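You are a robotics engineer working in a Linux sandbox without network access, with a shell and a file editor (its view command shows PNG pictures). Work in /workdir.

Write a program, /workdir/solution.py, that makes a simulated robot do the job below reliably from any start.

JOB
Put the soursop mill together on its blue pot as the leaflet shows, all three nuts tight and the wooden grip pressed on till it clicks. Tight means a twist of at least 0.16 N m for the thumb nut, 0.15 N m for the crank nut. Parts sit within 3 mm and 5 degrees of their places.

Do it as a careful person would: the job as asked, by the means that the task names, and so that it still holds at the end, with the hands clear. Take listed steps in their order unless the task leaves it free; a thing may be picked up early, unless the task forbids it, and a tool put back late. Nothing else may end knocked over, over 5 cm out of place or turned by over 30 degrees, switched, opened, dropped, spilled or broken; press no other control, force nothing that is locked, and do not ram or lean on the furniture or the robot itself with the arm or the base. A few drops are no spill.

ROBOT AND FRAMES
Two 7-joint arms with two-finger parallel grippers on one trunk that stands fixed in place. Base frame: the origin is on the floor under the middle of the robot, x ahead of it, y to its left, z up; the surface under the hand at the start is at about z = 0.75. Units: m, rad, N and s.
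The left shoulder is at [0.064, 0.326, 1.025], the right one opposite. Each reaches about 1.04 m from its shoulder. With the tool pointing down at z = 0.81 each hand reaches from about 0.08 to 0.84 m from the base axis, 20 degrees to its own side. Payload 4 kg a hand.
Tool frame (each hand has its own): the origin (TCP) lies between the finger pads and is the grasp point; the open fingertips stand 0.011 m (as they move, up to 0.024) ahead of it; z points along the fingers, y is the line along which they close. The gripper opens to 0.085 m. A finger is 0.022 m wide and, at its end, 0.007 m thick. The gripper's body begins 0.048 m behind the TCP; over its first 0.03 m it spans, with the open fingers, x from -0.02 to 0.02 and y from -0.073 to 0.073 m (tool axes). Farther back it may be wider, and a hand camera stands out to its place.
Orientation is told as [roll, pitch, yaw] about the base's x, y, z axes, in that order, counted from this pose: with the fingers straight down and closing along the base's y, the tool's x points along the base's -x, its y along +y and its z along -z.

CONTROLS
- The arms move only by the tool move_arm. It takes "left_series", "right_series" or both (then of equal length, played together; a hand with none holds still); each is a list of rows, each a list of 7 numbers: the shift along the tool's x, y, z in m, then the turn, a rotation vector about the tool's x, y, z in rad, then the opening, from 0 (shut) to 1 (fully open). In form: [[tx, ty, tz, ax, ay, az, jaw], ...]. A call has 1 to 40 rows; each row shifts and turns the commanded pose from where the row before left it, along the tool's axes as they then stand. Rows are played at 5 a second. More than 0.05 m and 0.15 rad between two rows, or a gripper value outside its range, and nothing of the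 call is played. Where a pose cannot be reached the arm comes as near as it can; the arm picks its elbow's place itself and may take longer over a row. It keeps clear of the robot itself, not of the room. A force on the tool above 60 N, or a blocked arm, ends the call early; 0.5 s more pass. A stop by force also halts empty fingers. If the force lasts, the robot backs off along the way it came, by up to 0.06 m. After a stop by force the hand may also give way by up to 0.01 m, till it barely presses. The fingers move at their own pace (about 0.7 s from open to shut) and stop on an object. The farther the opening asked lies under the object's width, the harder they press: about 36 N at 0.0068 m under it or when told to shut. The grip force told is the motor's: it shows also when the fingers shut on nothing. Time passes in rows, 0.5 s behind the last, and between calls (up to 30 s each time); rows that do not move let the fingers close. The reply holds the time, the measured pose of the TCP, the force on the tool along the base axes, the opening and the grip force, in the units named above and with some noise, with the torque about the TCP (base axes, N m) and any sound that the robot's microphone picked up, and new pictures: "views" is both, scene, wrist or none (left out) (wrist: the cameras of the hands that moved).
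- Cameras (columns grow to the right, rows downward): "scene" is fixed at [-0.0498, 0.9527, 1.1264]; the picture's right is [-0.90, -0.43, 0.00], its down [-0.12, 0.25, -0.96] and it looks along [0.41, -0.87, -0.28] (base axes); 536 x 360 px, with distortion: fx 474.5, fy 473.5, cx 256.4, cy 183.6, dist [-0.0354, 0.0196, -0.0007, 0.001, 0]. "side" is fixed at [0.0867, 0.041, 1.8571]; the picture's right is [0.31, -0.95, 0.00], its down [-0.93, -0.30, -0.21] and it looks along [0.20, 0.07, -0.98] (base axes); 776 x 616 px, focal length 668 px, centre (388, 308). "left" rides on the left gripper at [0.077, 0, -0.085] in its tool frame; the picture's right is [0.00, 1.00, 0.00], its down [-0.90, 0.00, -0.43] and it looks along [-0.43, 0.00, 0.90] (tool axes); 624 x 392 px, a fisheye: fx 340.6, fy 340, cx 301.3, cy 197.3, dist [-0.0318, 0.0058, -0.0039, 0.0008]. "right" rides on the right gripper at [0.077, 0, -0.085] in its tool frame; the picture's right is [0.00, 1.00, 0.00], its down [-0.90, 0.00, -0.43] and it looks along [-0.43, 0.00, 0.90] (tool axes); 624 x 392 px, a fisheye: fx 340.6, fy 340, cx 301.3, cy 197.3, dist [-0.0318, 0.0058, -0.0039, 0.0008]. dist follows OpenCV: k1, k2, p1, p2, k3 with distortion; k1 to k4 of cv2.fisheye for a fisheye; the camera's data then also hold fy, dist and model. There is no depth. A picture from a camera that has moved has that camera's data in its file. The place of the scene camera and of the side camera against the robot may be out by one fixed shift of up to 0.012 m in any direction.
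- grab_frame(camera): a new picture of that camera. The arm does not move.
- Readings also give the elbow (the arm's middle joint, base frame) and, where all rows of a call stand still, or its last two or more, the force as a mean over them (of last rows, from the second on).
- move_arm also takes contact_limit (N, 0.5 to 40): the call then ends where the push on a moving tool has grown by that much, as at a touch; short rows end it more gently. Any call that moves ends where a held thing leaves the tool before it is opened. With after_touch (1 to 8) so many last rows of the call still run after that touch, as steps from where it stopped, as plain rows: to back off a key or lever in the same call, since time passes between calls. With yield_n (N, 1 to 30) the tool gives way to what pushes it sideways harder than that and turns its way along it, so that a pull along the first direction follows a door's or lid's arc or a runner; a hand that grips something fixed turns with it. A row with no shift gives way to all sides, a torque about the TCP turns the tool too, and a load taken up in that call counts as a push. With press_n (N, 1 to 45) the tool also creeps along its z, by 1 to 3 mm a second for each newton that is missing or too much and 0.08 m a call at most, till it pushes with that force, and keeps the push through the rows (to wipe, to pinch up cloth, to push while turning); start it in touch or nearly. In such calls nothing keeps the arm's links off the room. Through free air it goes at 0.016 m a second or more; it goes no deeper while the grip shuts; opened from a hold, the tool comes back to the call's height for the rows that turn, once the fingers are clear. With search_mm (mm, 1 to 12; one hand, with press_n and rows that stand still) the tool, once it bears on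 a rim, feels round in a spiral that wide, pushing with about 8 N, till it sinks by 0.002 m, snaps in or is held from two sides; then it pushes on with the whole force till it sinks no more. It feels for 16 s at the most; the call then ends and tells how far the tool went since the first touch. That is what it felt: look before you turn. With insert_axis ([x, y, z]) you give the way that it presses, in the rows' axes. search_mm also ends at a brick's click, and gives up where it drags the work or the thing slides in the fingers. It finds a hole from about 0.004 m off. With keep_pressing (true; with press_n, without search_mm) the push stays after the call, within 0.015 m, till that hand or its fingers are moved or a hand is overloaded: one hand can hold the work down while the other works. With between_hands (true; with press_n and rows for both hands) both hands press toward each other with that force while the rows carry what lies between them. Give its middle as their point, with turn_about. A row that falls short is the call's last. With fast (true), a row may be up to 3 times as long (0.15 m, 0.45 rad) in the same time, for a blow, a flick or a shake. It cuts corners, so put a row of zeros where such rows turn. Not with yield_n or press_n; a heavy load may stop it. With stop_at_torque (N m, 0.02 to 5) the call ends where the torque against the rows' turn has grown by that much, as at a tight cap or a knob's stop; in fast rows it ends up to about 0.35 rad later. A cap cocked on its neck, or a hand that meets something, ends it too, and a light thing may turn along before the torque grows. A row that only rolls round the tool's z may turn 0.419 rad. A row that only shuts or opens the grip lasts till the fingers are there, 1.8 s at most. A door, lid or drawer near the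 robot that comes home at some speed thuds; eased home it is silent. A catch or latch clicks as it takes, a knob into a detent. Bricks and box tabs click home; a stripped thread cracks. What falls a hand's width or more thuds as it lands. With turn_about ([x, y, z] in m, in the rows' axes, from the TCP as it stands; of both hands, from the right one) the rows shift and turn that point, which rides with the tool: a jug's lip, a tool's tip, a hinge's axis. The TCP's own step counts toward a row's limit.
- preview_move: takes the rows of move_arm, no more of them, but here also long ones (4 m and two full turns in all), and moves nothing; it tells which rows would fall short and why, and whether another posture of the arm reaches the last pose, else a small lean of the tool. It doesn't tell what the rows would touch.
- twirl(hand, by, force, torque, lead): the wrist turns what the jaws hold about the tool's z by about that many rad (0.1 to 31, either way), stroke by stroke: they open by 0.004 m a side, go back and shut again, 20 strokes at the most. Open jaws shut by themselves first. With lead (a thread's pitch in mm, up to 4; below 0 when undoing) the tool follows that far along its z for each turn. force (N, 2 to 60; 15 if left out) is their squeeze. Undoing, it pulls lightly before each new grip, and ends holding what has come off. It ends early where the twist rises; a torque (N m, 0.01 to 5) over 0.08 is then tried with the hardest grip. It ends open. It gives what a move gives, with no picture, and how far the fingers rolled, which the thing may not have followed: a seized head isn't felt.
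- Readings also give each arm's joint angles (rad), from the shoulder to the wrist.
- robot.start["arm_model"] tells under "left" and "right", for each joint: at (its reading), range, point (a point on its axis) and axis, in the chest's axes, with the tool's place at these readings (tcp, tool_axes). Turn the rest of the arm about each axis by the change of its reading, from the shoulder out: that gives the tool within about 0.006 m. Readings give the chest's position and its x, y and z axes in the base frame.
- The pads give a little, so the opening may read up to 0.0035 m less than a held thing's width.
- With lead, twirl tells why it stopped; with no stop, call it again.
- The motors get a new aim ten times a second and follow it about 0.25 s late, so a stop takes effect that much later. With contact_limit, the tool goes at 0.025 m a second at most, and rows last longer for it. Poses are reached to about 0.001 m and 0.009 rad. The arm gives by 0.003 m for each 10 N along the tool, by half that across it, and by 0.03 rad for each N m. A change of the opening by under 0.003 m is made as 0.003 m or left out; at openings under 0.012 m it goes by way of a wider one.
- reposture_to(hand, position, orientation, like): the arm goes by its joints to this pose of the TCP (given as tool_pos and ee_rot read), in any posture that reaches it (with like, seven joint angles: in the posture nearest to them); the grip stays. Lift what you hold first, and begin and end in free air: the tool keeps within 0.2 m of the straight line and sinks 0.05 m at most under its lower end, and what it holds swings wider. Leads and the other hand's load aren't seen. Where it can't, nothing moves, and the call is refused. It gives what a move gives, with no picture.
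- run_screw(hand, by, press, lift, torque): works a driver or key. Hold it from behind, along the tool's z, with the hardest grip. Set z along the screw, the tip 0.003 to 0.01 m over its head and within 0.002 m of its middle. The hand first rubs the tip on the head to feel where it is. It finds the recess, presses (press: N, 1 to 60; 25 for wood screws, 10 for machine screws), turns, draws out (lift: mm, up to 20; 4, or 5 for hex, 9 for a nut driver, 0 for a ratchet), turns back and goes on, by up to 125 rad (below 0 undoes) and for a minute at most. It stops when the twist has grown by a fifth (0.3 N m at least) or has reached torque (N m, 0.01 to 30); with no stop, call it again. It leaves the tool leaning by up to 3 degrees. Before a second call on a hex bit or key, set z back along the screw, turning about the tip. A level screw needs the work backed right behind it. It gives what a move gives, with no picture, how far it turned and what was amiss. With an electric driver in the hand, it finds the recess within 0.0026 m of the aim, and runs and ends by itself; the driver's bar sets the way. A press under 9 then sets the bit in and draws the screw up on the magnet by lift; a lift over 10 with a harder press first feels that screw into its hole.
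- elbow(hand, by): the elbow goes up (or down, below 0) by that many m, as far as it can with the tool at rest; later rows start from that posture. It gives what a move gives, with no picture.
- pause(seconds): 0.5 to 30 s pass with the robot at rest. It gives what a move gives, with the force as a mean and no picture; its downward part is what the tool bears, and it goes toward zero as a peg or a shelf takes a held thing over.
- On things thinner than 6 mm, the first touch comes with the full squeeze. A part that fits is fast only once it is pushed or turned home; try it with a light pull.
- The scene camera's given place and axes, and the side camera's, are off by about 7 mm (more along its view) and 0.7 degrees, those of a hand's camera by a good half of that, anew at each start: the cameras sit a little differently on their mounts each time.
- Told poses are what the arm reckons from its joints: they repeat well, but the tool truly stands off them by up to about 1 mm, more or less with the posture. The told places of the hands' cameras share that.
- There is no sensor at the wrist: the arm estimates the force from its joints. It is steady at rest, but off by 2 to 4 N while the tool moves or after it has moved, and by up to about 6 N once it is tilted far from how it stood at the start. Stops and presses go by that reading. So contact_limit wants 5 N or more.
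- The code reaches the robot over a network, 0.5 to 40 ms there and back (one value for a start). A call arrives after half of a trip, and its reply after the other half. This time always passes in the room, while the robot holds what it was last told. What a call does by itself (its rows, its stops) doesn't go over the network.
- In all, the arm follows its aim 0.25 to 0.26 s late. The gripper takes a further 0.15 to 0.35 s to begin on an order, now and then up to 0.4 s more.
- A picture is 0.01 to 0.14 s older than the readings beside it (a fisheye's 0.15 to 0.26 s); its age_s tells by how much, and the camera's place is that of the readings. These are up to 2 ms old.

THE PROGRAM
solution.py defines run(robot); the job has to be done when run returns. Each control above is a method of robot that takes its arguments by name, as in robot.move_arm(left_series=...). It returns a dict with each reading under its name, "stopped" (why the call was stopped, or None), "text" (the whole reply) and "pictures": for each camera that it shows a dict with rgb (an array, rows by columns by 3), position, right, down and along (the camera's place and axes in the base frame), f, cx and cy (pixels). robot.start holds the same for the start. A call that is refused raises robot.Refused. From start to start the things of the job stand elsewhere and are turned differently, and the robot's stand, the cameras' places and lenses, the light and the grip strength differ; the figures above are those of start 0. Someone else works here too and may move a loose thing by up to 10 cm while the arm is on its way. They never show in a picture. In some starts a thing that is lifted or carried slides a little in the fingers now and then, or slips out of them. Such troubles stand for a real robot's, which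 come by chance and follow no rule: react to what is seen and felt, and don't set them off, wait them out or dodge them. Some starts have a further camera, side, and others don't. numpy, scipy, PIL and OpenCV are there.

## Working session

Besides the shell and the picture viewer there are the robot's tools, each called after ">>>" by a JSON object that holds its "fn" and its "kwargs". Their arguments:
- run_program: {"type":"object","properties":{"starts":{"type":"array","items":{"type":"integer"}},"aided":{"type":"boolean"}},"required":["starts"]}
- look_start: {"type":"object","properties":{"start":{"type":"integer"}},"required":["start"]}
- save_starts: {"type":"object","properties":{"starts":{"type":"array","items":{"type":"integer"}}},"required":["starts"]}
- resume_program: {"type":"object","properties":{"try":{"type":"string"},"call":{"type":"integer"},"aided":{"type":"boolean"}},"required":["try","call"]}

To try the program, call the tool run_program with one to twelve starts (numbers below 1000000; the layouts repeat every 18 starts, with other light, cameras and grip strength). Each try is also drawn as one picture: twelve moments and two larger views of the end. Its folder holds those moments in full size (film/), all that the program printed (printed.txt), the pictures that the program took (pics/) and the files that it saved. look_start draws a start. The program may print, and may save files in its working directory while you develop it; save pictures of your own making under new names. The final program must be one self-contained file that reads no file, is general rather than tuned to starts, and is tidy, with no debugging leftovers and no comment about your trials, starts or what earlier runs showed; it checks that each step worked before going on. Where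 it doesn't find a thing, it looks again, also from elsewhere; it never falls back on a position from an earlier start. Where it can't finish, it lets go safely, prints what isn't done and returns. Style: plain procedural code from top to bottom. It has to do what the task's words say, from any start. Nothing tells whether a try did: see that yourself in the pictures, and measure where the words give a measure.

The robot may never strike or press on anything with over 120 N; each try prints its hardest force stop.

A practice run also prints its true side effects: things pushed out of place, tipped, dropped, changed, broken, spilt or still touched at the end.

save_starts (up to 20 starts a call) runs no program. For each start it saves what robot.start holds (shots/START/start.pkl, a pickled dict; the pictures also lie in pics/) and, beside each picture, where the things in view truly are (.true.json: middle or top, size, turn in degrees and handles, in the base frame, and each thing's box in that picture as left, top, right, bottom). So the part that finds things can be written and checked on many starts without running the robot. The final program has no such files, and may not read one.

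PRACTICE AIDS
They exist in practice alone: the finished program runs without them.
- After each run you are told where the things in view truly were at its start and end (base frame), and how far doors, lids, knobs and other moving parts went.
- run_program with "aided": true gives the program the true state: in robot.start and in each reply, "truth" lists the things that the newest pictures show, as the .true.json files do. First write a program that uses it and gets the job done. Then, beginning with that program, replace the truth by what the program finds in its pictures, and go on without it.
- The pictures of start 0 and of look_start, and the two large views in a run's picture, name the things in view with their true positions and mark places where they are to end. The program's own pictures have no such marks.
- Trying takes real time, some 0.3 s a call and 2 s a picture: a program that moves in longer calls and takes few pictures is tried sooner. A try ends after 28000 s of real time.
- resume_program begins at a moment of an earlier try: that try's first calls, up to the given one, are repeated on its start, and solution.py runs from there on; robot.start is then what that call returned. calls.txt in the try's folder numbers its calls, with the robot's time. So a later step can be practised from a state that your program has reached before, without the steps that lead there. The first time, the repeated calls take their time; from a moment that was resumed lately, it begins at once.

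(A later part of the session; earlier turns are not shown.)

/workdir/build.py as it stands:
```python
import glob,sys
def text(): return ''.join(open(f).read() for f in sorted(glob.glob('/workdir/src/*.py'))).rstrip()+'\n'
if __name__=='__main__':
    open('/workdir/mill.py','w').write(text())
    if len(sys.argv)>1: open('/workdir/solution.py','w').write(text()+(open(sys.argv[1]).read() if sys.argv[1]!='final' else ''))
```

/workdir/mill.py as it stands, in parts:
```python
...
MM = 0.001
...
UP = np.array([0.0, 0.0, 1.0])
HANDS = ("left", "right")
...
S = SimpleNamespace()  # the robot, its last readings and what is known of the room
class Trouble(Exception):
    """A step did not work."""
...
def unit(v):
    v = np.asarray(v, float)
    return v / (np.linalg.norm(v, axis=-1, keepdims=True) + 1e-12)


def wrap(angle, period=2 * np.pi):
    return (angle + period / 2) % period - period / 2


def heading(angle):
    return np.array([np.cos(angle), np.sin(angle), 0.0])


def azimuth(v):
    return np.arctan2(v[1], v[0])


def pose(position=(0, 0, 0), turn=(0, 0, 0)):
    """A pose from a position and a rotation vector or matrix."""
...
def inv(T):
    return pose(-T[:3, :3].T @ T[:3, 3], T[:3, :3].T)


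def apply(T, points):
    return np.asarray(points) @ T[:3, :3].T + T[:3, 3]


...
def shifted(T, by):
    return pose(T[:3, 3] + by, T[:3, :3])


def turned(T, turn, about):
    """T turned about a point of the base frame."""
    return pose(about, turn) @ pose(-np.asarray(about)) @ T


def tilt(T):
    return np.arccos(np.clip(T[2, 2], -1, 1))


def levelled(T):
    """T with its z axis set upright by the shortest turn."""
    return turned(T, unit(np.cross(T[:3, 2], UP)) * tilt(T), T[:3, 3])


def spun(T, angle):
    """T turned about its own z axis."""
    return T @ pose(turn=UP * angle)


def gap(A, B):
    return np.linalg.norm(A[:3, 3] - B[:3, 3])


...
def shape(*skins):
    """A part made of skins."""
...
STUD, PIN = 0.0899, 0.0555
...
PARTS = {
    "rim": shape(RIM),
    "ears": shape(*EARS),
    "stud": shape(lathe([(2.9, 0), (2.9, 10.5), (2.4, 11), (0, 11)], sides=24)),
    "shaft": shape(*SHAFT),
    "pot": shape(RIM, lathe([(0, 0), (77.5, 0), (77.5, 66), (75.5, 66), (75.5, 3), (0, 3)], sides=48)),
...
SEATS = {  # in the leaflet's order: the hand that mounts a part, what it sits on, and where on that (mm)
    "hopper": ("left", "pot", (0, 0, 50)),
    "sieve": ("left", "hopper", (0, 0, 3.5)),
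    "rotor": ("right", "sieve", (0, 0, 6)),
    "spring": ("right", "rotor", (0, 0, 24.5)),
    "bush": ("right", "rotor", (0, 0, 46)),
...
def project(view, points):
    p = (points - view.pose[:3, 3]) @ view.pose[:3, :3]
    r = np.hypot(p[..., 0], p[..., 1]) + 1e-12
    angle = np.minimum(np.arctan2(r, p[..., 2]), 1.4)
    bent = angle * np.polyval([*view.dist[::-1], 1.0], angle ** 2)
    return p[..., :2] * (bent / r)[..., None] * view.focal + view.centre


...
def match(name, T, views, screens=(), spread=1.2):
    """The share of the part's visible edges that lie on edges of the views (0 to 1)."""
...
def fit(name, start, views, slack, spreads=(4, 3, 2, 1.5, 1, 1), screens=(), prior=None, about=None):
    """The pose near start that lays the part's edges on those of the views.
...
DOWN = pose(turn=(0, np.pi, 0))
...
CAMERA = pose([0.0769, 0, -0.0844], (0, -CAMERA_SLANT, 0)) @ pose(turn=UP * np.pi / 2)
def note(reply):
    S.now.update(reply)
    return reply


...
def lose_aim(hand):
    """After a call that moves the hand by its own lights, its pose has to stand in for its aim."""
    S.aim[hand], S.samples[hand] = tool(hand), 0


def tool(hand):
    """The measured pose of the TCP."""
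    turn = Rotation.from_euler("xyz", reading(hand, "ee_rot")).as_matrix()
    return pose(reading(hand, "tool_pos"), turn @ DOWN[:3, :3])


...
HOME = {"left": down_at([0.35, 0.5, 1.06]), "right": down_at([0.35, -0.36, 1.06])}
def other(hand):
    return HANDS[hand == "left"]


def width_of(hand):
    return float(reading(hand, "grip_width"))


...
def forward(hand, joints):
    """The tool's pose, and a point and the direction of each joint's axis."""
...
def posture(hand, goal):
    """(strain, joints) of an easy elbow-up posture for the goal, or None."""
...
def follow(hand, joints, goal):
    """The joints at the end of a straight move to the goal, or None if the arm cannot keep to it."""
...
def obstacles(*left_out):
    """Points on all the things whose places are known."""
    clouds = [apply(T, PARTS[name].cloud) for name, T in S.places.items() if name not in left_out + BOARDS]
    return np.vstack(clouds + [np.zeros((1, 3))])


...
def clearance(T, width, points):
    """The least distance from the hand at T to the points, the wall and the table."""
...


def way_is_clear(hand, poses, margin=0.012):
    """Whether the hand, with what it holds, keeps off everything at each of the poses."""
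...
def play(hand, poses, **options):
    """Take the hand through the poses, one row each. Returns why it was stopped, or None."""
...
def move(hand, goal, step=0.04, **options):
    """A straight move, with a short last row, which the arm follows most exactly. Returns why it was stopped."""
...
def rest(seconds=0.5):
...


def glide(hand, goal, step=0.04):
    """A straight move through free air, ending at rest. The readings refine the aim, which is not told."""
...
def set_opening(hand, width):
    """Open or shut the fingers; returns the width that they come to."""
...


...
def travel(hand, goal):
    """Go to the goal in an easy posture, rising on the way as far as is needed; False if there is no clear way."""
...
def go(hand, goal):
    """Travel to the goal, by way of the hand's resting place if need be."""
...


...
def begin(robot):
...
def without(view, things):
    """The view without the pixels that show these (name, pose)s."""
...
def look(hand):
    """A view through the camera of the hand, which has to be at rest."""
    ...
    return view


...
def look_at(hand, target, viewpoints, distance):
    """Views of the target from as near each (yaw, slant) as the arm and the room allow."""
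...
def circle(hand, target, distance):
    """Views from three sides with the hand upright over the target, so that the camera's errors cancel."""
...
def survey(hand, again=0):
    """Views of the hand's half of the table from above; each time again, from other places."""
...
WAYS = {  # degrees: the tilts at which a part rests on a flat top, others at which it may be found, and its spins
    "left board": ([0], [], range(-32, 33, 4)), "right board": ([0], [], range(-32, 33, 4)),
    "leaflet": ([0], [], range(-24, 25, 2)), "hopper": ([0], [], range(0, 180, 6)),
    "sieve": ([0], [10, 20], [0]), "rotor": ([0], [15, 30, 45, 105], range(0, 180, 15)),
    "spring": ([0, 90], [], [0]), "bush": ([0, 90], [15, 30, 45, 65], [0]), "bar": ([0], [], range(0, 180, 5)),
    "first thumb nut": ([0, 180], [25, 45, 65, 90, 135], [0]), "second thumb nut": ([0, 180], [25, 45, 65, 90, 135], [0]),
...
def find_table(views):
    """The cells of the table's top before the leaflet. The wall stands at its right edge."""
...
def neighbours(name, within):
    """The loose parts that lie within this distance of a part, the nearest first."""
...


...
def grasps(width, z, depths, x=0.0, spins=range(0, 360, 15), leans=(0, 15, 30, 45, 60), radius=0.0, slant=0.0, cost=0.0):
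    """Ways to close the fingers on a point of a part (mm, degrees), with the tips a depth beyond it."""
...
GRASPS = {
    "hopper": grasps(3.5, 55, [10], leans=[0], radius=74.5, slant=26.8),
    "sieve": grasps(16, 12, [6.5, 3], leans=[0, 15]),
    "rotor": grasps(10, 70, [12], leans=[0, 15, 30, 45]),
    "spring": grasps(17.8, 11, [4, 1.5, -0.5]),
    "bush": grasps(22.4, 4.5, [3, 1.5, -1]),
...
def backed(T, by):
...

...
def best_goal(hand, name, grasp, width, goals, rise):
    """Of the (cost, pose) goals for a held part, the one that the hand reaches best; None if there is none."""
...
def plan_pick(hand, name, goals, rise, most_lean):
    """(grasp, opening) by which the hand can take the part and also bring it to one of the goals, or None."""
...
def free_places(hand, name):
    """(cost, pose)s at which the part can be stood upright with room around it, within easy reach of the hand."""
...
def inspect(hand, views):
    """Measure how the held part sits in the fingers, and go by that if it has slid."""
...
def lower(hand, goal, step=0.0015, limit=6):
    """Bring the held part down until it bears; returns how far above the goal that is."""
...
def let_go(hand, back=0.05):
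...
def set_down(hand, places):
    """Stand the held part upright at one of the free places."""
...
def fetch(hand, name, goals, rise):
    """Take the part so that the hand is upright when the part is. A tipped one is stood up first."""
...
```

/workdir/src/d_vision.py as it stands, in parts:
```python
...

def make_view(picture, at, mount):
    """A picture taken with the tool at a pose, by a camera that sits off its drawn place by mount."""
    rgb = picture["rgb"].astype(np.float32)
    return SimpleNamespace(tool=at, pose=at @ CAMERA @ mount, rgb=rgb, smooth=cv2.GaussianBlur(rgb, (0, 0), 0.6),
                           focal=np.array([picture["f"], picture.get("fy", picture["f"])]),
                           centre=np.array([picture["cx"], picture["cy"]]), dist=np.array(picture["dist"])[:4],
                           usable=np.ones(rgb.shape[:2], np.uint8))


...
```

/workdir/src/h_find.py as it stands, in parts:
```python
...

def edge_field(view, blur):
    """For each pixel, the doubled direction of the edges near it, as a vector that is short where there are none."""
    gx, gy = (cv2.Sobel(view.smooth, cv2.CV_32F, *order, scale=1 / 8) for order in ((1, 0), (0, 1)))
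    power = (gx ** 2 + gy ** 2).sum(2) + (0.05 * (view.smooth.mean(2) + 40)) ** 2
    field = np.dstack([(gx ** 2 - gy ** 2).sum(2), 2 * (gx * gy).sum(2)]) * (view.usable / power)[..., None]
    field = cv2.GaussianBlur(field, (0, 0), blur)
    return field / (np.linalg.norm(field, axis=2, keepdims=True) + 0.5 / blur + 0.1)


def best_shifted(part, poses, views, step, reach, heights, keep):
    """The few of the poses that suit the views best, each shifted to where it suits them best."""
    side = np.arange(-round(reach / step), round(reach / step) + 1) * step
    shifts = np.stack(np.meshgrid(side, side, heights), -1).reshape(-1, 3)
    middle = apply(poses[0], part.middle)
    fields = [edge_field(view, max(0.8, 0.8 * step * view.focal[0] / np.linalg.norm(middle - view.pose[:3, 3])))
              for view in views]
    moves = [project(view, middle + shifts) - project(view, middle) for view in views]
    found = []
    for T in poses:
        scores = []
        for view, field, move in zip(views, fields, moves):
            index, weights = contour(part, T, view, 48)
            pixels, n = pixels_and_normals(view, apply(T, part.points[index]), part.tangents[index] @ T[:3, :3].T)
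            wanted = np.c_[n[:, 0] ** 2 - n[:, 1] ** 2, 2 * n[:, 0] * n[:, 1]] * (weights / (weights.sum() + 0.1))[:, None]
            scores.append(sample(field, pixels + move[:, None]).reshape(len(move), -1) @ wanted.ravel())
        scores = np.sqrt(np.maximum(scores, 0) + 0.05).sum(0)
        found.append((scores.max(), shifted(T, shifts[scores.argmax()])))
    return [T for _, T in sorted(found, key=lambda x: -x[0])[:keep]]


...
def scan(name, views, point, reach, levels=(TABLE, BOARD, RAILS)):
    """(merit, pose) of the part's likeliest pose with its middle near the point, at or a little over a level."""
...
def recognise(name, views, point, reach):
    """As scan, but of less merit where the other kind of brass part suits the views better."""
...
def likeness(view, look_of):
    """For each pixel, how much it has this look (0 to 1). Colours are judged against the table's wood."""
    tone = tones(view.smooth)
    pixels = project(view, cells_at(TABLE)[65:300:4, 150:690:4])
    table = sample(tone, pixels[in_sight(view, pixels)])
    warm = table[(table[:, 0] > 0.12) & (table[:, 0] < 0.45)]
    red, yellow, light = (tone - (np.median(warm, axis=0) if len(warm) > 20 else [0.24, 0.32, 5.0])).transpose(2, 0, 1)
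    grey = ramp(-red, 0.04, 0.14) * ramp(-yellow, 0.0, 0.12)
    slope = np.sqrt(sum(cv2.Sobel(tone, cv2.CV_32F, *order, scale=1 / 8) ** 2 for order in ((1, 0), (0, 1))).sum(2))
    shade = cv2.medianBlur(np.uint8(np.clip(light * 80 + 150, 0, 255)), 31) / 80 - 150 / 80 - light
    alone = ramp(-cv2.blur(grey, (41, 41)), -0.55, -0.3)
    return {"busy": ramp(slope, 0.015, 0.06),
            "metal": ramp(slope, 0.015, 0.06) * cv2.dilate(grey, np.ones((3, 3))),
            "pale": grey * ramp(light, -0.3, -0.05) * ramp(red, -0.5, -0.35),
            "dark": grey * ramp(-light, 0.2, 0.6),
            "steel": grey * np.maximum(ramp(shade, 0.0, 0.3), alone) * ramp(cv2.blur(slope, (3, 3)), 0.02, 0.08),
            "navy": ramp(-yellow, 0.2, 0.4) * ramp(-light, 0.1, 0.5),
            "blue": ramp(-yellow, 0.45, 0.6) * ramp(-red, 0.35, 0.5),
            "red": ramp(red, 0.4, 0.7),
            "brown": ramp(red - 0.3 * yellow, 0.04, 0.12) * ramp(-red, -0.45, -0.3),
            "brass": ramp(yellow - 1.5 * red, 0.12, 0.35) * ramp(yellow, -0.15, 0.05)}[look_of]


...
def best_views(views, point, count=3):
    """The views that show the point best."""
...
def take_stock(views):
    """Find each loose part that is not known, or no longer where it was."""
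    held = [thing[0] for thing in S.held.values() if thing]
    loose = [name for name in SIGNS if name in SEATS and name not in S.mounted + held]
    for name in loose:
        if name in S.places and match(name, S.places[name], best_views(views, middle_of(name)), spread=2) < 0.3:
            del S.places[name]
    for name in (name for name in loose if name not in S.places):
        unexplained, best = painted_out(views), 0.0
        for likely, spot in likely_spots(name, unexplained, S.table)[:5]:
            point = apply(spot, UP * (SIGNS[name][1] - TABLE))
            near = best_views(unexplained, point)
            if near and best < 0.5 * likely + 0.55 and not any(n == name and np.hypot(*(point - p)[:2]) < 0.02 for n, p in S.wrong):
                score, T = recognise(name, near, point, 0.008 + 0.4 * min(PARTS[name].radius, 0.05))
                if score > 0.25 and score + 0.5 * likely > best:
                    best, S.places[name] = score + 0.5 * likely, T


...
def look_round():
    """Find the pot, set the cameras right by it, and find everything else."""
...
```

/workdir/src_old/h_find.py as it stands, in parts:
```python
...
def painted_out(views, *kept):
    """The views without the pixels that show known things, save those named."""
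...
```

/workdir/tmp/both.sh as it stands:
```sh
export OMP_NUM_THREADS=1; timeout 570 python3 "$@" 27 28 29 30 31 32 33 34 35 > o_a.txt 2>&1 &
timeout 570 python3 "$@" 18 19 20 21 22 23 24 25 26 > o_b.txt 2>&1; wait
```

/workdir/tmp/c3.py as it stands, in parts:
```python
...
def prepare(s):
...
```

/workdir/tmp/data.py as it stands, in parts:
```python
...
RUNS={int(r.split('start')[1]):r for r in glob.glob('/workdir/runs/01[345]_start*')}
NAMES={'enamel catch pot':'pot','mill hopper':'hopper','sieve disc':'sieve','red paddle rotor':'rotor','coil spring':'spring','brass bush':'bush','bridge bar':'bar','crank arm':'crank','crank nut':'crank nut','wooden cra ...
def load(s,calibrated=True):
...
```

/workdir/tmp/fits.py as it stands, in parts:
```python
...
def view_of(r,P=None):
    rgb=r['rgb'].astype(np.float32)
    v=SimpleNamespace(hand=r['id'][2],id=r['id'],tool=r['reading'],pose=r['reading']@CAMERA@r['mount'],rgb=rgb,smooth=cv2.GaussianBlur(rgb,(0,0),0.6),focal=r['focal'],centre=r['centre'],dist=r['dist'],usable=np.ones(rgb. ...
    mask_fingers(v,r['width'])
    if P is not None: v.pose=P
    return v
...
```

```bash
cd /workdir && python3 - <<'E'
def sub(p,a,b):
    s=open(p).read(); assert a in s,(p,a); open(p,'w').write(s.replace(a,b))
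sub('src/d_vision.py','''def make_view(picture, at, mount):''','''def edge_directions(image):
    """For each pixel, the doubled direction of its edge, as a vector that is short where there is none."""
    gx, gy = (cv2.Sobel(image, cv2.CV_32F, *order, scale=1 / 8) for order in ((1, 0), (0, 1)))
    xx, yy, xy, light = (values @ np.ones(3, np.float32) for values in (gx * gx, gy * gy, gx * gy, image))
    return np.dstack([xx - yy, 2 * xy]) / (xx + yy + (light / 60 + 2) ** 2)[..., None]


def make_view(picture, at, mount):''')
sub('src/d_vision.py','''    return SimpleNamespace(tool=at, pose=at @ CAMERA @ mount, rgb=rgb, smooth=cv2.GaussianBlur(rgb, (0, 0), 0.6),
''','''    smooth = cv2.GaussianBlur(rgb, (0, 0), 0.6)
    return SimpleNamespace(tool=at, pose=at @ CAMERA @ mount, rgb=picture["rgb"], smooth=smooth, edges=edge_directions(smooth),
''')
sub('src/d_vision.py','''    rgb = picture["rgb"].astype(np.float32)
    smooth = cv2.GaussianBlur(rgb, (0, 0), 0.6)
''','''    smooth = cv2.GaussianBlur(picture["rgb"].astype(np.float32), (0, 0), 0.6)
''')
sub('src/d_vision.py','usable=np.ones(rgb.shape[:2], np.uint8)','usable=np.ones(smooth.shape[:2], np.uint8)')
s=open('src/h_find.py').read(); i=s.index('def edge_field'); j=s.index('def best_shifted')
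s=s[:i]+'''def edge_field(view, blur):
    """The view's edge directions, spread over the pixels near them."""
    field = cv2.GaussianBlur(view.edges * view.usable[..., None], (0, 0), blur)
    return field / (np.hypot(field[..., :1], field[..., 1:]) + np.float32(0.5 / blur + 0.1))


'''+s[j:]
s=s.replace('for order in ((1, 0), (0, 1))).sum(2))','for order in ((1, 0), (0, 1))) @ np.ones(3, np.float32))')
open('src/h_find.py','w').write(s)
sub('tmp/fits.py','response=None,','edges=edge_directions(cv2.GaussianBlur(rgb,(0,0),0.6)),')
open('src/j_steps.py','w').write('''# ---------------------------------------------------------------- the steps of the leaflet

SNUG, TIGHT = 0.1, 0.28
THREAD = 0.0062  # how far over its seat a nut comes to rest on the start of its thread


def seat_of(name):
    """The pose at which the part is to sit, going by what is known of the mill."""
    hand, parent, offset = SEATS[name]
    seat = pose(apply(S.places[parent], np.array(offset) * MM), UP * azimuth(S.places[parent][:3, 0]))
    if name == "hopper":
        return pose(seat[:3, 3], UP * (azimuth(seat[:3, 3] - forward(hand, S.arms[hand]["at"])[1][1]) + np.pi / 2))
    return pose(seat[:3, 3], S.places["hopper"][:3, :3]) if name == "rotor" else seat


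def ways_to_sit(name):
    """(cost, pose)s: the seat, turned in each way that comes to the same. The crank is to point at the left hand."""
    seat = seat_of(name)
    count = 2 if name in ("hopper", "rotor", "bar", "crank") else 24
    ways = [spun(seat, angle) for angle in np.arange(count) * 2 * np.pi / count]
    return [(0.0, T) for T in ways if name != "crank" or T[1, 0] > 0]


def rise_for(name):
    """How high over its seat the part is clear of the mill, with room to see what lies beneath."""
    seat, points = seat_of(name), obstacles(name)
    beneath = np.linalg.norm(points[:, :2] - seat[:2, 3], axis=1) < PARTS[name].radius + 0.02
    return max(points[beneath, 2].max() - seat[2, 3] + 0.023, {"sieve": 0.085, "rotor": 0.08}.get(name, 0))


def screens(*left_out):
    return [(PARTS[name], S.places[name]) for name in S.mounted if name not in left_out]


def follow_mill(views):
    """Measure where the mill stands now; returns whether the views show it near its known place."""
    base, sight = ("hopper", "hopper") if S.mounted else ("pot", "rim")
    T = fit(sight, S.places[base], views, [0.005, 0.005, 0.0002, 0.001, 0.001, 0.05 if S.mounted else 0.001],
            (12, 10, 8, 6, 5, 4, 3, 2, 1.5, 1), screens(base))
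    if match(sight, T, views, screens(base)) < 0.2:
        return False
    change = T @ inv(S.places[base])
    for name in ["pot"] + S.mounted:
        S.places[name] = change @ S.places[name]
    return True


def find_mill(hand):
    """Look for the mill from high above, after it has been moved."""
    base = "hopper" if S.mounted else "pot"
    old = S.places[base]
    views = look_at(hand, old[:3, 3], [(yaw, 0.3) for yaw in (2.2, np.pi, 4.1)], 0.36)
    if S.held[hand]:
        views = [without(view, [(S.held[hand][0], view.tool @ S.held[hand][1])]) for view in views]
    if not views:
        raise Trouble("the mill cannot be seen")
    starts = [T for x in (-0.08, 0, 0.08) for y in (-0.08, 0, 0.08)
              for T in best_shifted(PARTS[base], [shifted(spun(old, a), [x, y, 0]) for a in np.radians(range(-40, 41, 8))],
                                    views, 0.006, 0.042, [0], 1)]
    T = max((fit(base, T, views, [0.01, 0.01, 1e-4, 1e-4, 1e-4, 0.1], (6, 4, 3, 2, 1.5, 1)) for T in starts),
            key=lambda T: match(base, T, views))
    if match(base, T, views) < 0.2:
        raise Trouble("the mill was not found")
    for name in ["pot"] + S.mounted:
        S.places[name] = T @ inv(old) @ S.places[name]


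def measure_seat(name, views):
    """Fit the very thing that the part is to go onto; returns the seat."""
    if name == "rotor":
        S.places["sieve"] = fit("sieve", S.places["sieve"], views, [0.002, 0.002, 0.0003, 0.002, 0.002, 0.001],
                                screens=screens("sieve"))
    if name == "crank":
        S.places["rotor"] = fit("rotor", S.places["rotor"], views, [0.001, 0.001, 0.0003, 0.01, 0.01, 0.2],
                                (10, 8, 6, 4, 3, 2, 1.5, 1), screens("rotor"))
    if name in ("spring", "bush", "bar", "crank"):
        S.places["rotor"] = fit("shaft", S.places["rotor"], views, [0.001, 0.001, 0.0003, 0.02, 0.02, 0.01],
                                (6, 4, 3, 2, 1.5, 1, 1), screens("rotor"), about=UP * 0.015)
    if name == "bar":
        S.places["hopper"] = fit("ears", S.places["hopper"], views, [0.001, 0.001, 0.0003, 0.001, 0.001, 0.02], screens=screens())
    if name in ("crank nut", "grip"):
        S.places["crank"] = fit("crank", S.places["crank"], views, [0.001, 0.001, 0.001, 0.02, 0.05, 0.2],
                                (10, 8, 6, 4, 3, 2, 1.5, 1), screens("crank"), about=(0, 0, 0))
    if "thumb nut" in name:
        return fit("stud", seat_of(name), views, [0.0015, 0.0015, 0.0002, 0.001, 0.001, 0.001])
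    return seat_of(name)


def hover(hand, goal, rise):
    """Views past the held part onto its seat, ending right over that."""
    name, views = S.held[hand][0], []
    first = np.sign(wrap(azimuth(tool(hand)[:3, 0]) - azimuth((goal @ inv(S.held[hand][1]))[:3, 0])) or 1)
    for side in (0,) if name == "hopper" else (first, -first, 0):
        for turn in (1.5, 1.1, 0.7):
            T = turned(shifted(goal, UP * rise) @ inv(S.held[hand][1]), UP * side * turn, goal[:3, 3])
            if name == "bar":
                T = T @ pose([0, 0.04 * side, 0])
            if side == 0:
                go(hand, T)
            elif not (way_is_clear(hand, [T]) and travel(hand, T)):
                continue
            views.append(look(hand))
            break
    inspect(hand, views[-1:])
    return [without(view, [(name, view.tool @ S.held[hand][1])]) for view in views]


def thread_on(hand, start, goal, allowed_short, lever=None):
    """Lower the held part from start to the goal. Where it catches, lift it a little and try beside that spot."""
    grasp = S.held[hand][1]
    glide(hand, start @ inv(grasp), 0.02)
    short = lower(hand, goal, 0.002 if gap(start, goal) > 0.04 else 0.0012)
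    for count in range(1, 16):
        if short < allowed_short:
            return
        aside = heading(2.4 * count) * (0.5 + 0.12 * count) * MM
        twist = UP * (count % 3 - 1) * (count > 3) * 0.0008 / lever if lever else UP * 0
        share = min((short + 0.004) / (start[2, 3] - goal[2, 3]), 1.0)
        over, under = (turned(shifted(T, aside), twist, T[:3, 3])
                       for T in (shifted(goal, share * (start[:3, 3] - goal[:3, 3])), goal))
        move(hand, shifted(S.aim[hand], UP * 0.004))
        glide(hand, over @ inv(grasp))
        short = lower(hand, under)
    if short >= allowed_short:
        raise Trouble(f"the {S.held[hand][0]} does not go down onto its seat")


def bring(name):
    """Fetch the part and lower it as far as it goes by its own weight; returns its seat."""
    hand = SEATS[name][0]
    rise = rise_for(name)
    fetch(hand, name, ways_to_sit(name), rise)
    for again in range(3):
        goal = best_goal(hand, name, S.held[hand][1], width_of(hand), ways_to_sit(name), rise)
        if goal is None or again == 2:
            raise Trouble(f"the {name} cannot be brought over its seat")
        spin = azimuth((inv(seat_of(name)) @ goal)[:3, 0])
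        views = hover(hand, goal, rise)
        if follow_mill(views):
            break
        find_mill(hand)
    goal = spun(levelled(measure_seat(name, views)), spin)
    start = shifted(goal, UP * {"hopper": 0.03, "sieve": 0.02, "rotor": 0.017, "grip": 0.022}.get(name, 0.014))
    if name in ("spring", "bush", "bar", "crank"):
        start = pose(apply(S.places["rotor"], UP * 0.105), goal[:3, :3])
    if name == "bar":
        midway = pose(apply(S.places["rotor"], UP * 0.077), goal[:3, :3])
        thread_on(hand, start, midway, 0.001)
        start = shifted(goal, UP * 0.0195)
    allowed_short = {"hopper": 0.008, "sieve": 0.005, "grip": 0.0175}.get(name, THREAD + 0.0022 if "nut" in name else 0.003)
    thread_on(hand, start, goal, allowed_short, {"bar": STUD, "crank": 0.01}.get(name))
    return goal


def sits(hand, name, seat, views):
    """Whether the views show the part on its seat. If not, it is kept as the loose part that it is seen to be."""
    follow_mill(views)
    hiding = screens(name)
    slack = [0.002, 0.002, 0.002, 0.04, 0.08 if name == "crank" else 0.04, 0.03]
    T = fit(name, seat, views, slack, (8, 6, 4, 3, 2, 1.5, 1, 1), hiding, about=(0, 0, 0))
    S.places[name] = T
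    return (match(name, T, views, hiding) > 0.18 and gap(T, seat) < 0.004
            and tilt(T) < np.radians(12 if name == "crank" else 6))


def twirl(hand, by, torque):
    """Turn the nut between the fingers; returns how far, and whether its twist rose to the torque."""
    reply = note(S.robot.twirl(hand=hand, by=by, lead=1.0, torque=torque))
    lose_aim(hand)
    S.opening[hand] = width_of(hand)
    return reply["fingers rolled"], bool(reply["stopped"])


def screw_down(hand, name, seat):
    """Run the held nut down its thread and tighten it."""
    grasp = S.held[hand][1]
    nut, above = (tool(hand) @ grasp)[:3, 3], -(inv(grasp)[2, 3])
    S.held[hand] = None
    if np.linalg.norm(grasp[:2, 3]) > 0.0015 or tilt(grasp) < np.pi - 0.04:
        set_opening(hand, width_of(hand) + 0.012)
        above = -GRASPS[name][0].pose[2, 3]
        glide(hand, levelled(pose(nut - UP * above, tool(hand)[:3, :3]) @ DOWN) @ DOWN, 0.004)
    height, seated = nut[2], False
    for by, torque in [(15, SNUG)] * 7 + [(0.4, TIGHT)] * 5:
        if torque == SNUG and seated:
            continue
        rolled, stopped = twirl(hand, by, torque)
        height = max(height - rolled / (2 * np.pi) * MM, nut[2] - THREAD - 0.001)
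        glide(hand, levelled(pose([*tool(hand)[:2, 3], height - above], tool(hand)[:3, :3]) @ DOWN) @ DOWN)
        if stopped and torque == TIGHT:
            S.places[name] = pose([*tool(hand)[:2, 3], seat[2, 3]])
            return
        seated = seated or stopped
    raise Trouble(f"the {name} does not come tight")


def fence_crank(hand):
    """Set the fingers loosely round the crank's pin, so that the rotor cannot turn, with the crank along the bar."""
    crank, options = S.places["crank"], []
    set_opening(hand, 0.03)
    points = obstacles("crank")
    askew = wrap(azimuth(S.places["bar"][:3, 0]) - azimuth(crank[:3, 0]), np.pi)
    pin = apply(crank, [PIN, 0, 0.024])
    for grasp in grasps(8, 0, [4], leans=[55, 65]):
        T = pose(pin, levelled(crank)[:3, :3]) @ grasp.pose
        inward = -unit(T[:2, 2]) @ crank[:2, 0]
        before = inward > 0.8 and clearance(T, 0.03, points) > 0.004 and posture(hand, backed(T, 0.07))
        if before and way_is_clear(hand, [backed(T, 0.07)]) and follow(hand, before[1], T) is not None:
            options.append((before[0] - 3 * inward - grasp.lean + 2 * T[2, 0], T))
    if not options:
        raise Trouble("the crank cannot be held")
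    T = min(options, key=lambda option: option[0])[1]
    go(hand, backed(T, 0.07))
    glide(hand, backed(T, 0.02))
    if move(hand, T, 0.004, contact_limit=8) and gap(tool(hand), T) > 0.003:
        raise Trouble("the fingers met something at the crank")
    set_opening(hand, 0.012)
    play(hand, [turned(T, UP * angle, crank[:3, 3]) for angle in np.linspace(0, askew + 0.03, 8)[1:]])
    S.places["crank"] = turned(crank, UP * askew, crank[:3, 3])
    S.places["rotor"] = turned(S.places["rotor"], UP * askew, crank[:3, 3])


def clicked():
    return "click" in S.now["text"]


def press_home(hand, seat):
    """Press the held grip down until it clicks."""
    goal = shifted(seat, -UP * 0.016) @ inv(S.held[hand][1])
    for limit in (15, 28, 40):
        move(hand, goal, 0.002, contact_limit=limit)
        if clicked():
            return True
    return False


def mount(name):
    hand = SEATS[name][0]
    seat = bring(name)
    if name == "crank nut":
        fence_crank(other(hand))
    if "nut" in name:
        screw_down(hand, name, seat)
        glide(hand, backed(S.aim[hand], 0.045), 0.02)
        seat = S.places[name]
    else:
        if name == "grip" and not press_home(hand, seat):
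            raise Trouble("the grip did not click")
        let_go(hand)
    if name == "crank nut":
        set_opening(other(hand), 0.03)
        glide(other(hand), backed(S.aim[other(hand)], 0.07), 0.02)
    if name == "hopper":
        S.places[name] = seat
    views = circle(hand, apply(seat, PARTS[name].middle * UP), 0.15 + 0.7 * PARTS[name].radius)
    if not sits(hand, name, seat, views):
        raise Trouble(f"the {name} does not sit as it should")
    S.mounted.append(name)


def withdraw():
    """Bring both hands into free air, and set down what they still hold."""
    for hand in HANDS:
        rest()
        lose_aim(hand)
        if S.held[hand] and width_of(hand) < max(0.9 * S.pinch[hand] - 0.002, 0.001):
            name, grasp = S.held[hand]
            S.held[hand] = None
            S.places.pop(name, None)
        if S.held[hand]:
            name = S.held[hand][0]
            move(hand, shifted(S.aim[hand], UP * np.clip(0.95 - (tool(hand) @ S.held[hand][1])[2, 3], 0, 0.12)), 0.01)
            S.places[name] = tool(hand) @ S.held[hand][1]
            places = free_places(hand, name)
            del S.places[name]
            set_down(hand, places)
        elif not way_is_clear(hand, [tool(hand)]):
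            set_opening(hand, width_of(hand) + 0.01)
            move(hand, backed(S.aim[hand], 0.06), 0.01)


def run(robot):
    begin(robot)
    try:
        look_round()
        for name in SEATS:
            for attempt in range(5):
                try:
                    mount(name)
                    break
                except Trouble as trouble:
                    print(f"{name}: {trouble}")
                    withdraw()
            else:
                raise Trouble(f"the {name} could not be mounted")
        print("The mill is together.")
    except Trouble as trouble:
        print(f"Stopped, as {trouble}. Not done: {', '.join(name for name in SEATS if name not in S.mounted)}.")
    for hand in HANDS:
        travel(hand, HOME[hand])
''')
E
python3 build.py && cd tmp && sh both.sh p1.py; cat o_b.txt o_a.txt
```

```text
18 True 64s 
19 True 59s |bush 695mm 46deg|second thumb nut 611mm 119deg
20 True 66s 
21 True 66s |bush 593mm 90deg|second thumb nut 4mm 13deg|crank nut 3mm -42deg
22 True 70s |bush 884mm 50deg|second thumb nut 822mm 46deg
23 True 65s |crank nut 3mm -42deg
24 True 68s |spring 12mm 0deg
25 True 70s 
27 True 56s |bush 876mm 65deg|second thumb nut 784mm 180deg
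28 True 63s |spring 14mm -0deg|second thumb nut 511mm 60deg
29 True 74s |first thumb nut 4mm -45deg
30 True 71s 
31 True 70s |bush 602mm 90deg|second thumb nut 602mm 180deg
32 True 66s |bush 791mm 76deg|first thumb nut 796mm 132deg
33 True 62s |bush 3mm -35deg
34 True 60s |bush 593mm 90deg|second thumb nut 489mm 180deg
```

```bash
cd /workdir && python3 - <<'E'
def sub(p,a,b):
    s=open(p).read(); assert a in s,(p,a); open(p,'w').write(s.replace(a,b))
sub('src/h_find.py','''            near = best_views(unexplained, point)
            if near and best < 0.5 * likely + 0.55 and not any(n == name and np.hypot(*(point - p)[:2]) < 0.02 for n, p in S.wrong):
                score, T = recognise(name, near, point, 0.008 + 0.4 * min(PARTS[name].radius, 0.05))
                if score > 0.25 and score + 0.5 * likely > best:
                    best, S.places[name] = score + 0.5 * likely, T
''','''            near, bonus = best_views(unexplained, point), 0.5 * likely * (name != "bush")
            if near and best < bonus + 0.55 and not any(n == name and np.hypot(*(point - p)[:2]) < 0.02 for n, p in S.wrong):
                score, T = recognise(name, near, point, 0.008 + 0.4 * min(PARTS[name].radius, 0.05))
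                if score > 0.25 and score + bonus > best:
                    best, S.places[name] = score + bonus, T
''')
E
python3 build.py && cd tmp && OMP_NUM_THREADS=1 python3 p2.py 19 22 | cut -c1-300
```

```text
{'spring': [546.0, -188.0, 769.0, 0], 'bush': [262.0, -316.0, 761.0, 44], 'crank': [308.0, -110.0, 760.0, 90], 'first thumb nut': [480.0, 258.0, 766.0, 0], 'second thumb nut': [299.0, 385.0, 761.0, 46], 'crank nut': [403.0, -122.0, 764.0, 63]}
   hopper [546. 440. 824.] 0.52 tilt 0@-45 yaw 45 1.5s
   sieve [364. 286. 761.] 0.44 tilt 0@147 yaw -33 1.9s
   rotor [ 584. -352.  768.] 0.53 tilt 32@-26 yaw 47 8.5s
   bar [ 308. -274.  772.] 0.66 tilt 0@-96 yaw 95 1.1s
   grip [ 532. -136.  771.] 0.76 tilt 85@-20 yaw 160 2.7s
   crank nut [ 404. -120.  769.] 0.59 tilt 62@120 yaw 24 4.1s
   bush [478. 260. 763.] 0.07 tilt 61@102 yaw -78 4.8s
   bush [300. 384. 763.] 0.49 tilt 90@87 yaw 87 5.3s
   bush [ 264. -314.  763.] 0.57 tilt 64@-168 yaw 12 5.8s
   first thumb nut [480. 258. 769.] 0.62 tilt 0@55 yaw -125 2.8s
   second thumb nut [302. 382. 769.] 0.48 tilt 49@-179 yaw 1 2.9s
   spring [ 546. -188.  767.] 0.57 tilt 0@0 yaw -180 1.0s
   crank [ 310. -116.  768.] 0.55 tilt 90@85 yaw -5 8.8s
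Mon Dec 28 10:55:00 2026    prof

         14213559 function calls (14213192 primitive calls) in 77.884 seconds

   Ordered by: internal time
   List reduced from 335 to 12 due to restriction <12>

   ncalls  tottime  percall  cumtime  percall filename:lineno(function)
      476    9.152    0.019    9.152    0.019 {filter2D}
   268892    6.884    0.000    6.884    0.000 {method 'reduce' of 'numpy.ufunc' objects}
    64952    5.781    0.000    7.720    0.000 /workdir/mill.py:282(project)
      148    5.404    0.037   28.263    0.191 /workdir/mill.py:834(best_shifted)
    57610    5.167    0.000    5.167    0.000 {remap}
    20768    3.285    0.000    9.201    0.000 /workdir/mill.py:166(hidden)
     9002    2.621    0.000    7.210    0.001 /workdir/mill.py:316(nearest_edges)
    20768    2.520    0.000   21.796    0.001 /workdir/mill.py:179(contour)
      444    2.002    0.005    2.800    0.006 /workdir/mill.py:828(edge_field)
      150    1.560    0.010    6.099    0.041 /workdir/mill.py:927(likeness)


{'spring': [578.0, -252.0, 769.0, 0], 'bush': [309.0, -404.0, 760.0, 31], 'crank': [560.0, -123.0, 773.0, 0], 'first thumb nut': [394.0, 482.0, 761.0, 49], 'second thumb nut': [310.0, 420.0, 766.0, 0], 'crank nut': [449.0, -131.0, 767.0, 0]}
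   hopper [506. 288. 824.] 0.50 tilt 0@-172 yaw 7 1.5s
   sieve [318. 256. 761.] 0.41 tilt 0@-140 yaw 40 1.3s
   rotor [ 484. -296.  768.] 0.59 tilt 0@178 yaw 12 6.6s
   bar [ 314. -262.  772.] 0.59 tilt 0@80 yaw 92 1.0s
   grip [ 268. -164.  771.] 0.53 tilt 85@-93 yaw 87 2.7s
   crank nut [ 450. -130.  769.] 0.69 tilt 0@-75 yaw -21 4.1s
   bush [308. 422. 763.] 0.22 tilt 0@99 yaw -81 5.6s
   bush [394. 482. 763.] 0.63 tilt 81@94 yaw -86 5.0s
   first thumb nut [310. 420. 769.] 0.65 tilt 0@120 yaw -60 2.7s
   second thumb nut [ 312. -400.  769.] 0.33 tilt 46@-89 yaw 91 2.9s
   second thumb nut [396. 482. 769.] 0.34 tilt 47@92 yaw -88 3.0s
   spring [ 578. -252.  767.] 0.45 tilt 0@25 yaw -155 1.5s
   spring [556. -88. 767.] 0.47 tilt 90@-166 yaw 14 1.0s
   crank [ 556. -120.  768.] 0.64 tilt 0@29 yaw -78 9.2s
Mon Dec 28 10:56:15 2026    prof

         13695561 function calls (13695207 primitive calls) in 72.631 seconds

   Ordered by: internal time
   List reduced from 335 to 12 due to restriction <12>

   ncalls  tottime  percall  cumtime  percall filename:lineno(function)
      476    8.440    0.018    8.440    0.018 {filter2D}
   258925    6.319    0.000    6.319    0.000 {method 'reduce' of 'numpy.ufunc' objects}
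    62453    5.169    0.000    6.932    0.000 /workdir/mill.py:282(project)
      143    5.167    0.036   26.566    0.186 /workdir/mill.py:834(best_shifted)
    55171    4.980    0.000    4.980    0.000 {remap}
    20018    3.091    0.000    8.617    0.000 /workdir/mill.py:166(hidden)
     8570    2.406    0.000    6.627    0.001 /workdir/mill.py:316(nearest_edges)
    20018    2.336    0.000   20.296    0.001 /workdir/mill.py:179(contour)
      429    1.876    0.004    2.630    0.006 /workdir/mill.py:828(edge_field)
      150    1.436    0.010    5.580    0.037 /workdir/mill.py:927(likeness)
```

```bash
cd /workdir && python3 - <<'E'
def sub(p,a,b):
    s=open(p).read(); assert a in s,(p,a); open(p,'w').write(s.replace(a,b))
sub('src/h_find.py','''            near, bonus = best_views(unexplained, point), 0.5 * likely * (name != "bush")
''','''            own_side = (point[1] > S.places["pot"][1, 3]) == (SEATS[name][0] == "left")
            near, bonus = best_views(unexplained, point), 0.5 * likely * (name != "bush") + 0.35 * own_side
''')
E
python3 build.py && cd tmp && cat > p3.py <<'E'
from c3 import *
for s in map(int,sys.argv[1:]):
    d,C,full=prepare(s); o=f'{s}'
    for n in('bush','first thumb nut','second thumb nut'):
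        t=C[n]; c=np.array(t['centre']); V=[v for v in d.close if v.of==NAMES[t['name']] and np.linalg.norm(project(v,c)-v.centre)<40]
        if not V or (t['tilt']<1 and s%3): continue
        S.places={k:v for k,v in full.items() if k!=n}; V=painted_out(V)
        a,b=(scan(k,V,c,0.006) for k in('bush','first thumb nut')); o+=f'|{n[:3]} t{t["tilt"]} v{len(V)} bush {a[0]:.2f}@{np.degrees(tilt(a[1])):.0f} nut {b[0]:.2f}@{np.degrees(tilt(b[1])):.0f}'
    print(o,flush=True)
E
sh both.sh p3.py; cat o_b.txt o_a.txt
```

```text
18|bus t0 v2 bush 0.61@0 nut 0.31@180|fir t0 v2 bush 0.31@0 nut 0.56@0|sec t0 v2 bush 0.27@66 nut 0.14@66
19|bus t44 v2 bush 0.51@49 nut 0.33@53|sec t46 v2 bush 0.37@90 nut 0.43@48
20
21|bus t0 v2 bush 0.68@0 nut 0.31@180|fir t0 v2 bush 0.37@28 nut 0.61@0|sec t0 v2 bush 0.37@90 nut 0.60@0
22|bus t31 v1 bush 0.76@12 nut 0.33@180|fir t49 v2 bush 0.35@38 nut 0.56@48
23
24|bus t0 v2 bush 0.68@0 nut 0.33@180|fir t0 v2 bush 0.16@69 nut 0.12@69|sec t0 v2 bush 0.33@29 nut 0.56@0
25
26|fir t47 v2 bush 0.36@83 nut 0.40@49
27|bus t25 v2 bush 0.57@26 nut 0.36@180|fir t0 v2 bush 0.41@27 nut 0.58@0|sec t44 v2 bush 0.38@13 nut 0.55@43
28
29|sec t45 v2 bush 0.30@32 nut 0.48@43
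30|bus t0 v2 bush 0.59@0 nut 0.27@180|fir t0 v2 bush 0.38@28 nut 0.61@0|sec t0 v2 bush 0.34@29 nut 0.59@0
31
32|sec t48 v2 bush 0.52@79 nut 0.52@49
33|bus t35 v2 bush 0.61@33 nut 0.30@50|fir t0 v2 bush 0.42@29 nut 0.66@0|sec t0 v2 bush 0.42@28 nut 0.63@0
34|fir t45 v2 bush 0.36@31 nut 0.59@45
35
```

```bash
cd /workdir/tmp && cat > p4.py <<'E'
from c3 import *
import mill
def tl(T): return f'{np.degrees(np.pi-tilt(T)):.0f}'
for s in map(int,sys.argv[1:]):
    P,C,full,where=pickle.load(open(f'prep{s}.pkl','rb')); st=pickle.load(open(RUNS[s]+'/cp_end.pkl','rb'))[1]; vars(S).update(st)
    S.places=dict(full); S.mounted=[]; S.wrong=[]; t0=time.time()
    V=load(s); V=V.survey['left']+V.survey['right']
    for v,p in zip(V,P): v.pose=p
    S.table=find_table(painted_out(V)); o=f'{s}'
    for n in SEATS:
        if len(WAYS[n][2])==1 or n=='crank nut': S.places[n]=spun(S.places[n],azimuth(S.places[n][2,:2]))
    for n,(hand,_,_) in SEATS.items():
        t1=time.time(); rise=rise_for(n); goals=ways_to_sit(n); note_=''
        for k in range(3):
            up=tilt(S.places[n])<np.radians({"sieve": 25, "rotor": 50, "crank": 12}.get(n,8))
            if up and n not in('sieve','rotor','crank'): S.places[n]=levelled(S.places[n])
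            plan=up and plan_pick(hand,n,goals,rise,0)
            if plan: break
            done=False
            for thing in [n]+neighbours(n,0.04):
                places=free_places(hand,thing)
                for c in (hand,other(hand)):
                    p=plan_pick(c,thing,places,0.05,np.pi/2)
                    if p:
                        g=best_goal(c,thing,inv(p[0].pose),p[0].width,places,0.05)
                        note_+=f' [{"" if thing==n else "MOVE "+thing}{"" if c==hand else " OTHER"} t{np.degrees(tilt(S.places[thing])):.0f} {tl(S.places[thing]@p[0].pose)}/{np.degrees(p[0].lean):.0f} w{(p[1]-p[0].width)*1000:.0f} d{gap(g,S.places[thing])*100:.0f}]'
                        S.places[thing]=g; done=True; break
                if done: break
            if not done: note_+=' NOWAY'; break
        if plan and plan[1]-plan[0].width<0.019: note_+=f' w{(plan[1]-plan[0].width)*1000:.0f}'
        if plan and plan[0].cost>0.01: note_+=f' c{plan[0].cost:.1f}'
        if not plan: note_+=' FAIL'
        if time.time()-t1>4: note_+=f' {time.time()-t1:.0f}s'
        if note_: o+=f'|{n}{note_}'
        S.places[n]=goals[0][1]; S.mounted.append(n)
        if n=='crank nut':
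            crank=S.places['crank']; pin=apply(crank,[PIN,0,0.024]); k=[]
            for g in grasps(8,0,[4],leans=[55,65]):
                T=pose(pin,crank[:3,:3])@g.pose; inward=-unit(T[:2,2])@crank[:2,0]
                b=inward>0.8 and clearance(T,0.03,obstacles('crank'))>0.004 and posture('left',backed(T,0.07))
                if b and follow('left',b[1],T) is not None: k.append((b[0]-3*inward-g.lean+2*T[2,0],inward,g.lean,T[2,0]))
            o+=f'|fence {len(k)} {np.round(min(k),1) if k else ""}'
    print(o,flush=True)
E
sh both.sh p4.py; cat o_b.txt o_a.txt
```

```text
18|sieve [ t0 15/15 w20 d9]|crank nut [ t42 27/15 w20 d20]|fence 14 [-5.6  1.   1.1 -0.9]|grip [ t85 40/45 w20 d3]
19|rotor [ t33 20/15 w20 d43]|bush [ OTHER t48 48/0 w20 d22]|second thumb nut [ t47 11/45 w20 d17]|crank [ t90 45/45 w20 d23]|crank nut [ t63 63/0 w20 d13]|fence 12 [-5.5  1.   1.1 -0.9]|grip [ t85 25/60 w20 d10]
20|rotor [ t36 8/30 w20 d54]|fence 8 [-5.1  1.   1.  -0.8]|grip NOWAY FAIL
21|crank nut [ OTHER t42 42/0 w20 d6] 9s|fence 12 [-5.5  1.   1.1 -0.9]|grip [ t85 40/45 w20 d15]
22|bush [ t11 11/0 w20 d12]|first thumb nut [ t48 48/0 w20 d12]|fence 12 [-5.5  1.   1.1 -0.9]|grip [ OTHER t85 25/60 w20 d25]
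23|rotor [ t29 1/30 w20 d60]|bush c0.2|crank [ t30 16/45 w20 d24]|crank nut NOWAY FAIL 4s|fence 12 [-5.5  1.   1.1 -0.9]|grip [ t85 25/60 w20 d3] [ t0 0/0 w20 d0] [ t0 0/0 w20 d0] FAIL 15s
24|spring [ t90 30/60 w20 d2]|bush c0.2|fence 12 [-5.5  1.   1.1 -0.9]|grip [ t85 40/45 w20 d7] [ t0 0/0 w20 d0] [ t0 0/0 w20 d0] FAIL 15s
25|crank [ t15 15/0 w20 d23]|fence 8 [-5.3  1.   1.1 -0.9]|grip [ t85 40/45 w20 d29]
26|rotor [ t18 16/15 w20 d47] [ t0 0/0 w20 d0] [ t0 0/0 w20 d0] FAIL|first thumb nut [ t48 21/30 w20 d15]|crank [ t90 30/60 w20 d20] [ t0 0/0 w20 d4] [ t0 0/0 w20 d2] FAIL|fence 12 [-5.5  1.   1.1 -0.9]|grip [ t85 55/30 w20 d9] [ t0 0/0 w20 d0] [ t0 0/0 w20 d0] FAIL 14s
27|rotor [ t30 1/30 w20 d39]|bush [ t27 13/15 w20 d6]|second thumb nut [ t43 43/0 w20 d14]|fence 16 [-5.6  1.   1.1 -0.9]|grip [ t85 55/30 w20 d7]
28|sieve [ t0 15/15 w20 d25]|rotor [ t26 11/15 w20 d54]|spring [MOVE crank nut t0 0/0 w20 d4] NOWAY FAIL|bush c0.2|crank c0.2|fence 14 [-5.6  1.   1.1 -0.9]
29|second thumb nut [ t43 13/30 w20 d21]|crank [ t36 9/45 w20 d28]|fence 14 [-5.5  1.   1.1 -0.9]|grip NOWAY FAIL
30|crank [ t0 45/45 w20 d7]|crank nut [ t42 21/30 w20 d23]|fence 16 [-5.6  1.   1.1 -0.9]|grip [ t85 40/45 w20 d7]
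31|fence 16 [-5.6  1.   1.1 -0.9]|grip [ t85 40/45 w20 d14]
32|bush c0.2|second thumb nut [ t49 4/45 w20 d16]|crank c0.2|fence 12 [-5.5  1.   1.1 -0.9]|grip NOWAY FAIL
33|spring NOWAY FAIL|bush [MOVE crank t0 0/0 w20 d15] [ t33 22/15 w20 d8]|fence 8 [-5.3  1.   1.1 -0.9]|grip [ t85 40/45 w20 d30]
34|first thumb nut [ t44 44/0 w20 d8]|crank NOWAY FAIL|fence 8 [-5.3  1.   1.1 -0.9]|grip [ t85 40/45 w20 d4] [ t0 0/0 w20 d2] [ t0 0/0 w20 d0] FAIL 15s
35|rotor [ t0 0/0 w20 d32] [ t0 0/0 w20 d0] [ t0 0/0 w20 d0] FAIL|spring [ t0 0/0 w20 d2] [ t0 0/0 w20 d0] [ t0 0/0 w20 d0] FAIL 67s|bush c0.2|crank [ t24 22/45 w20 d11] [ t0 0/0 w20 d4] [ t0 0/0 w20 d0] FAIL|fence 8 [-5.3  1.   1.1 -0.9]|grip NOWAY FAIL
```

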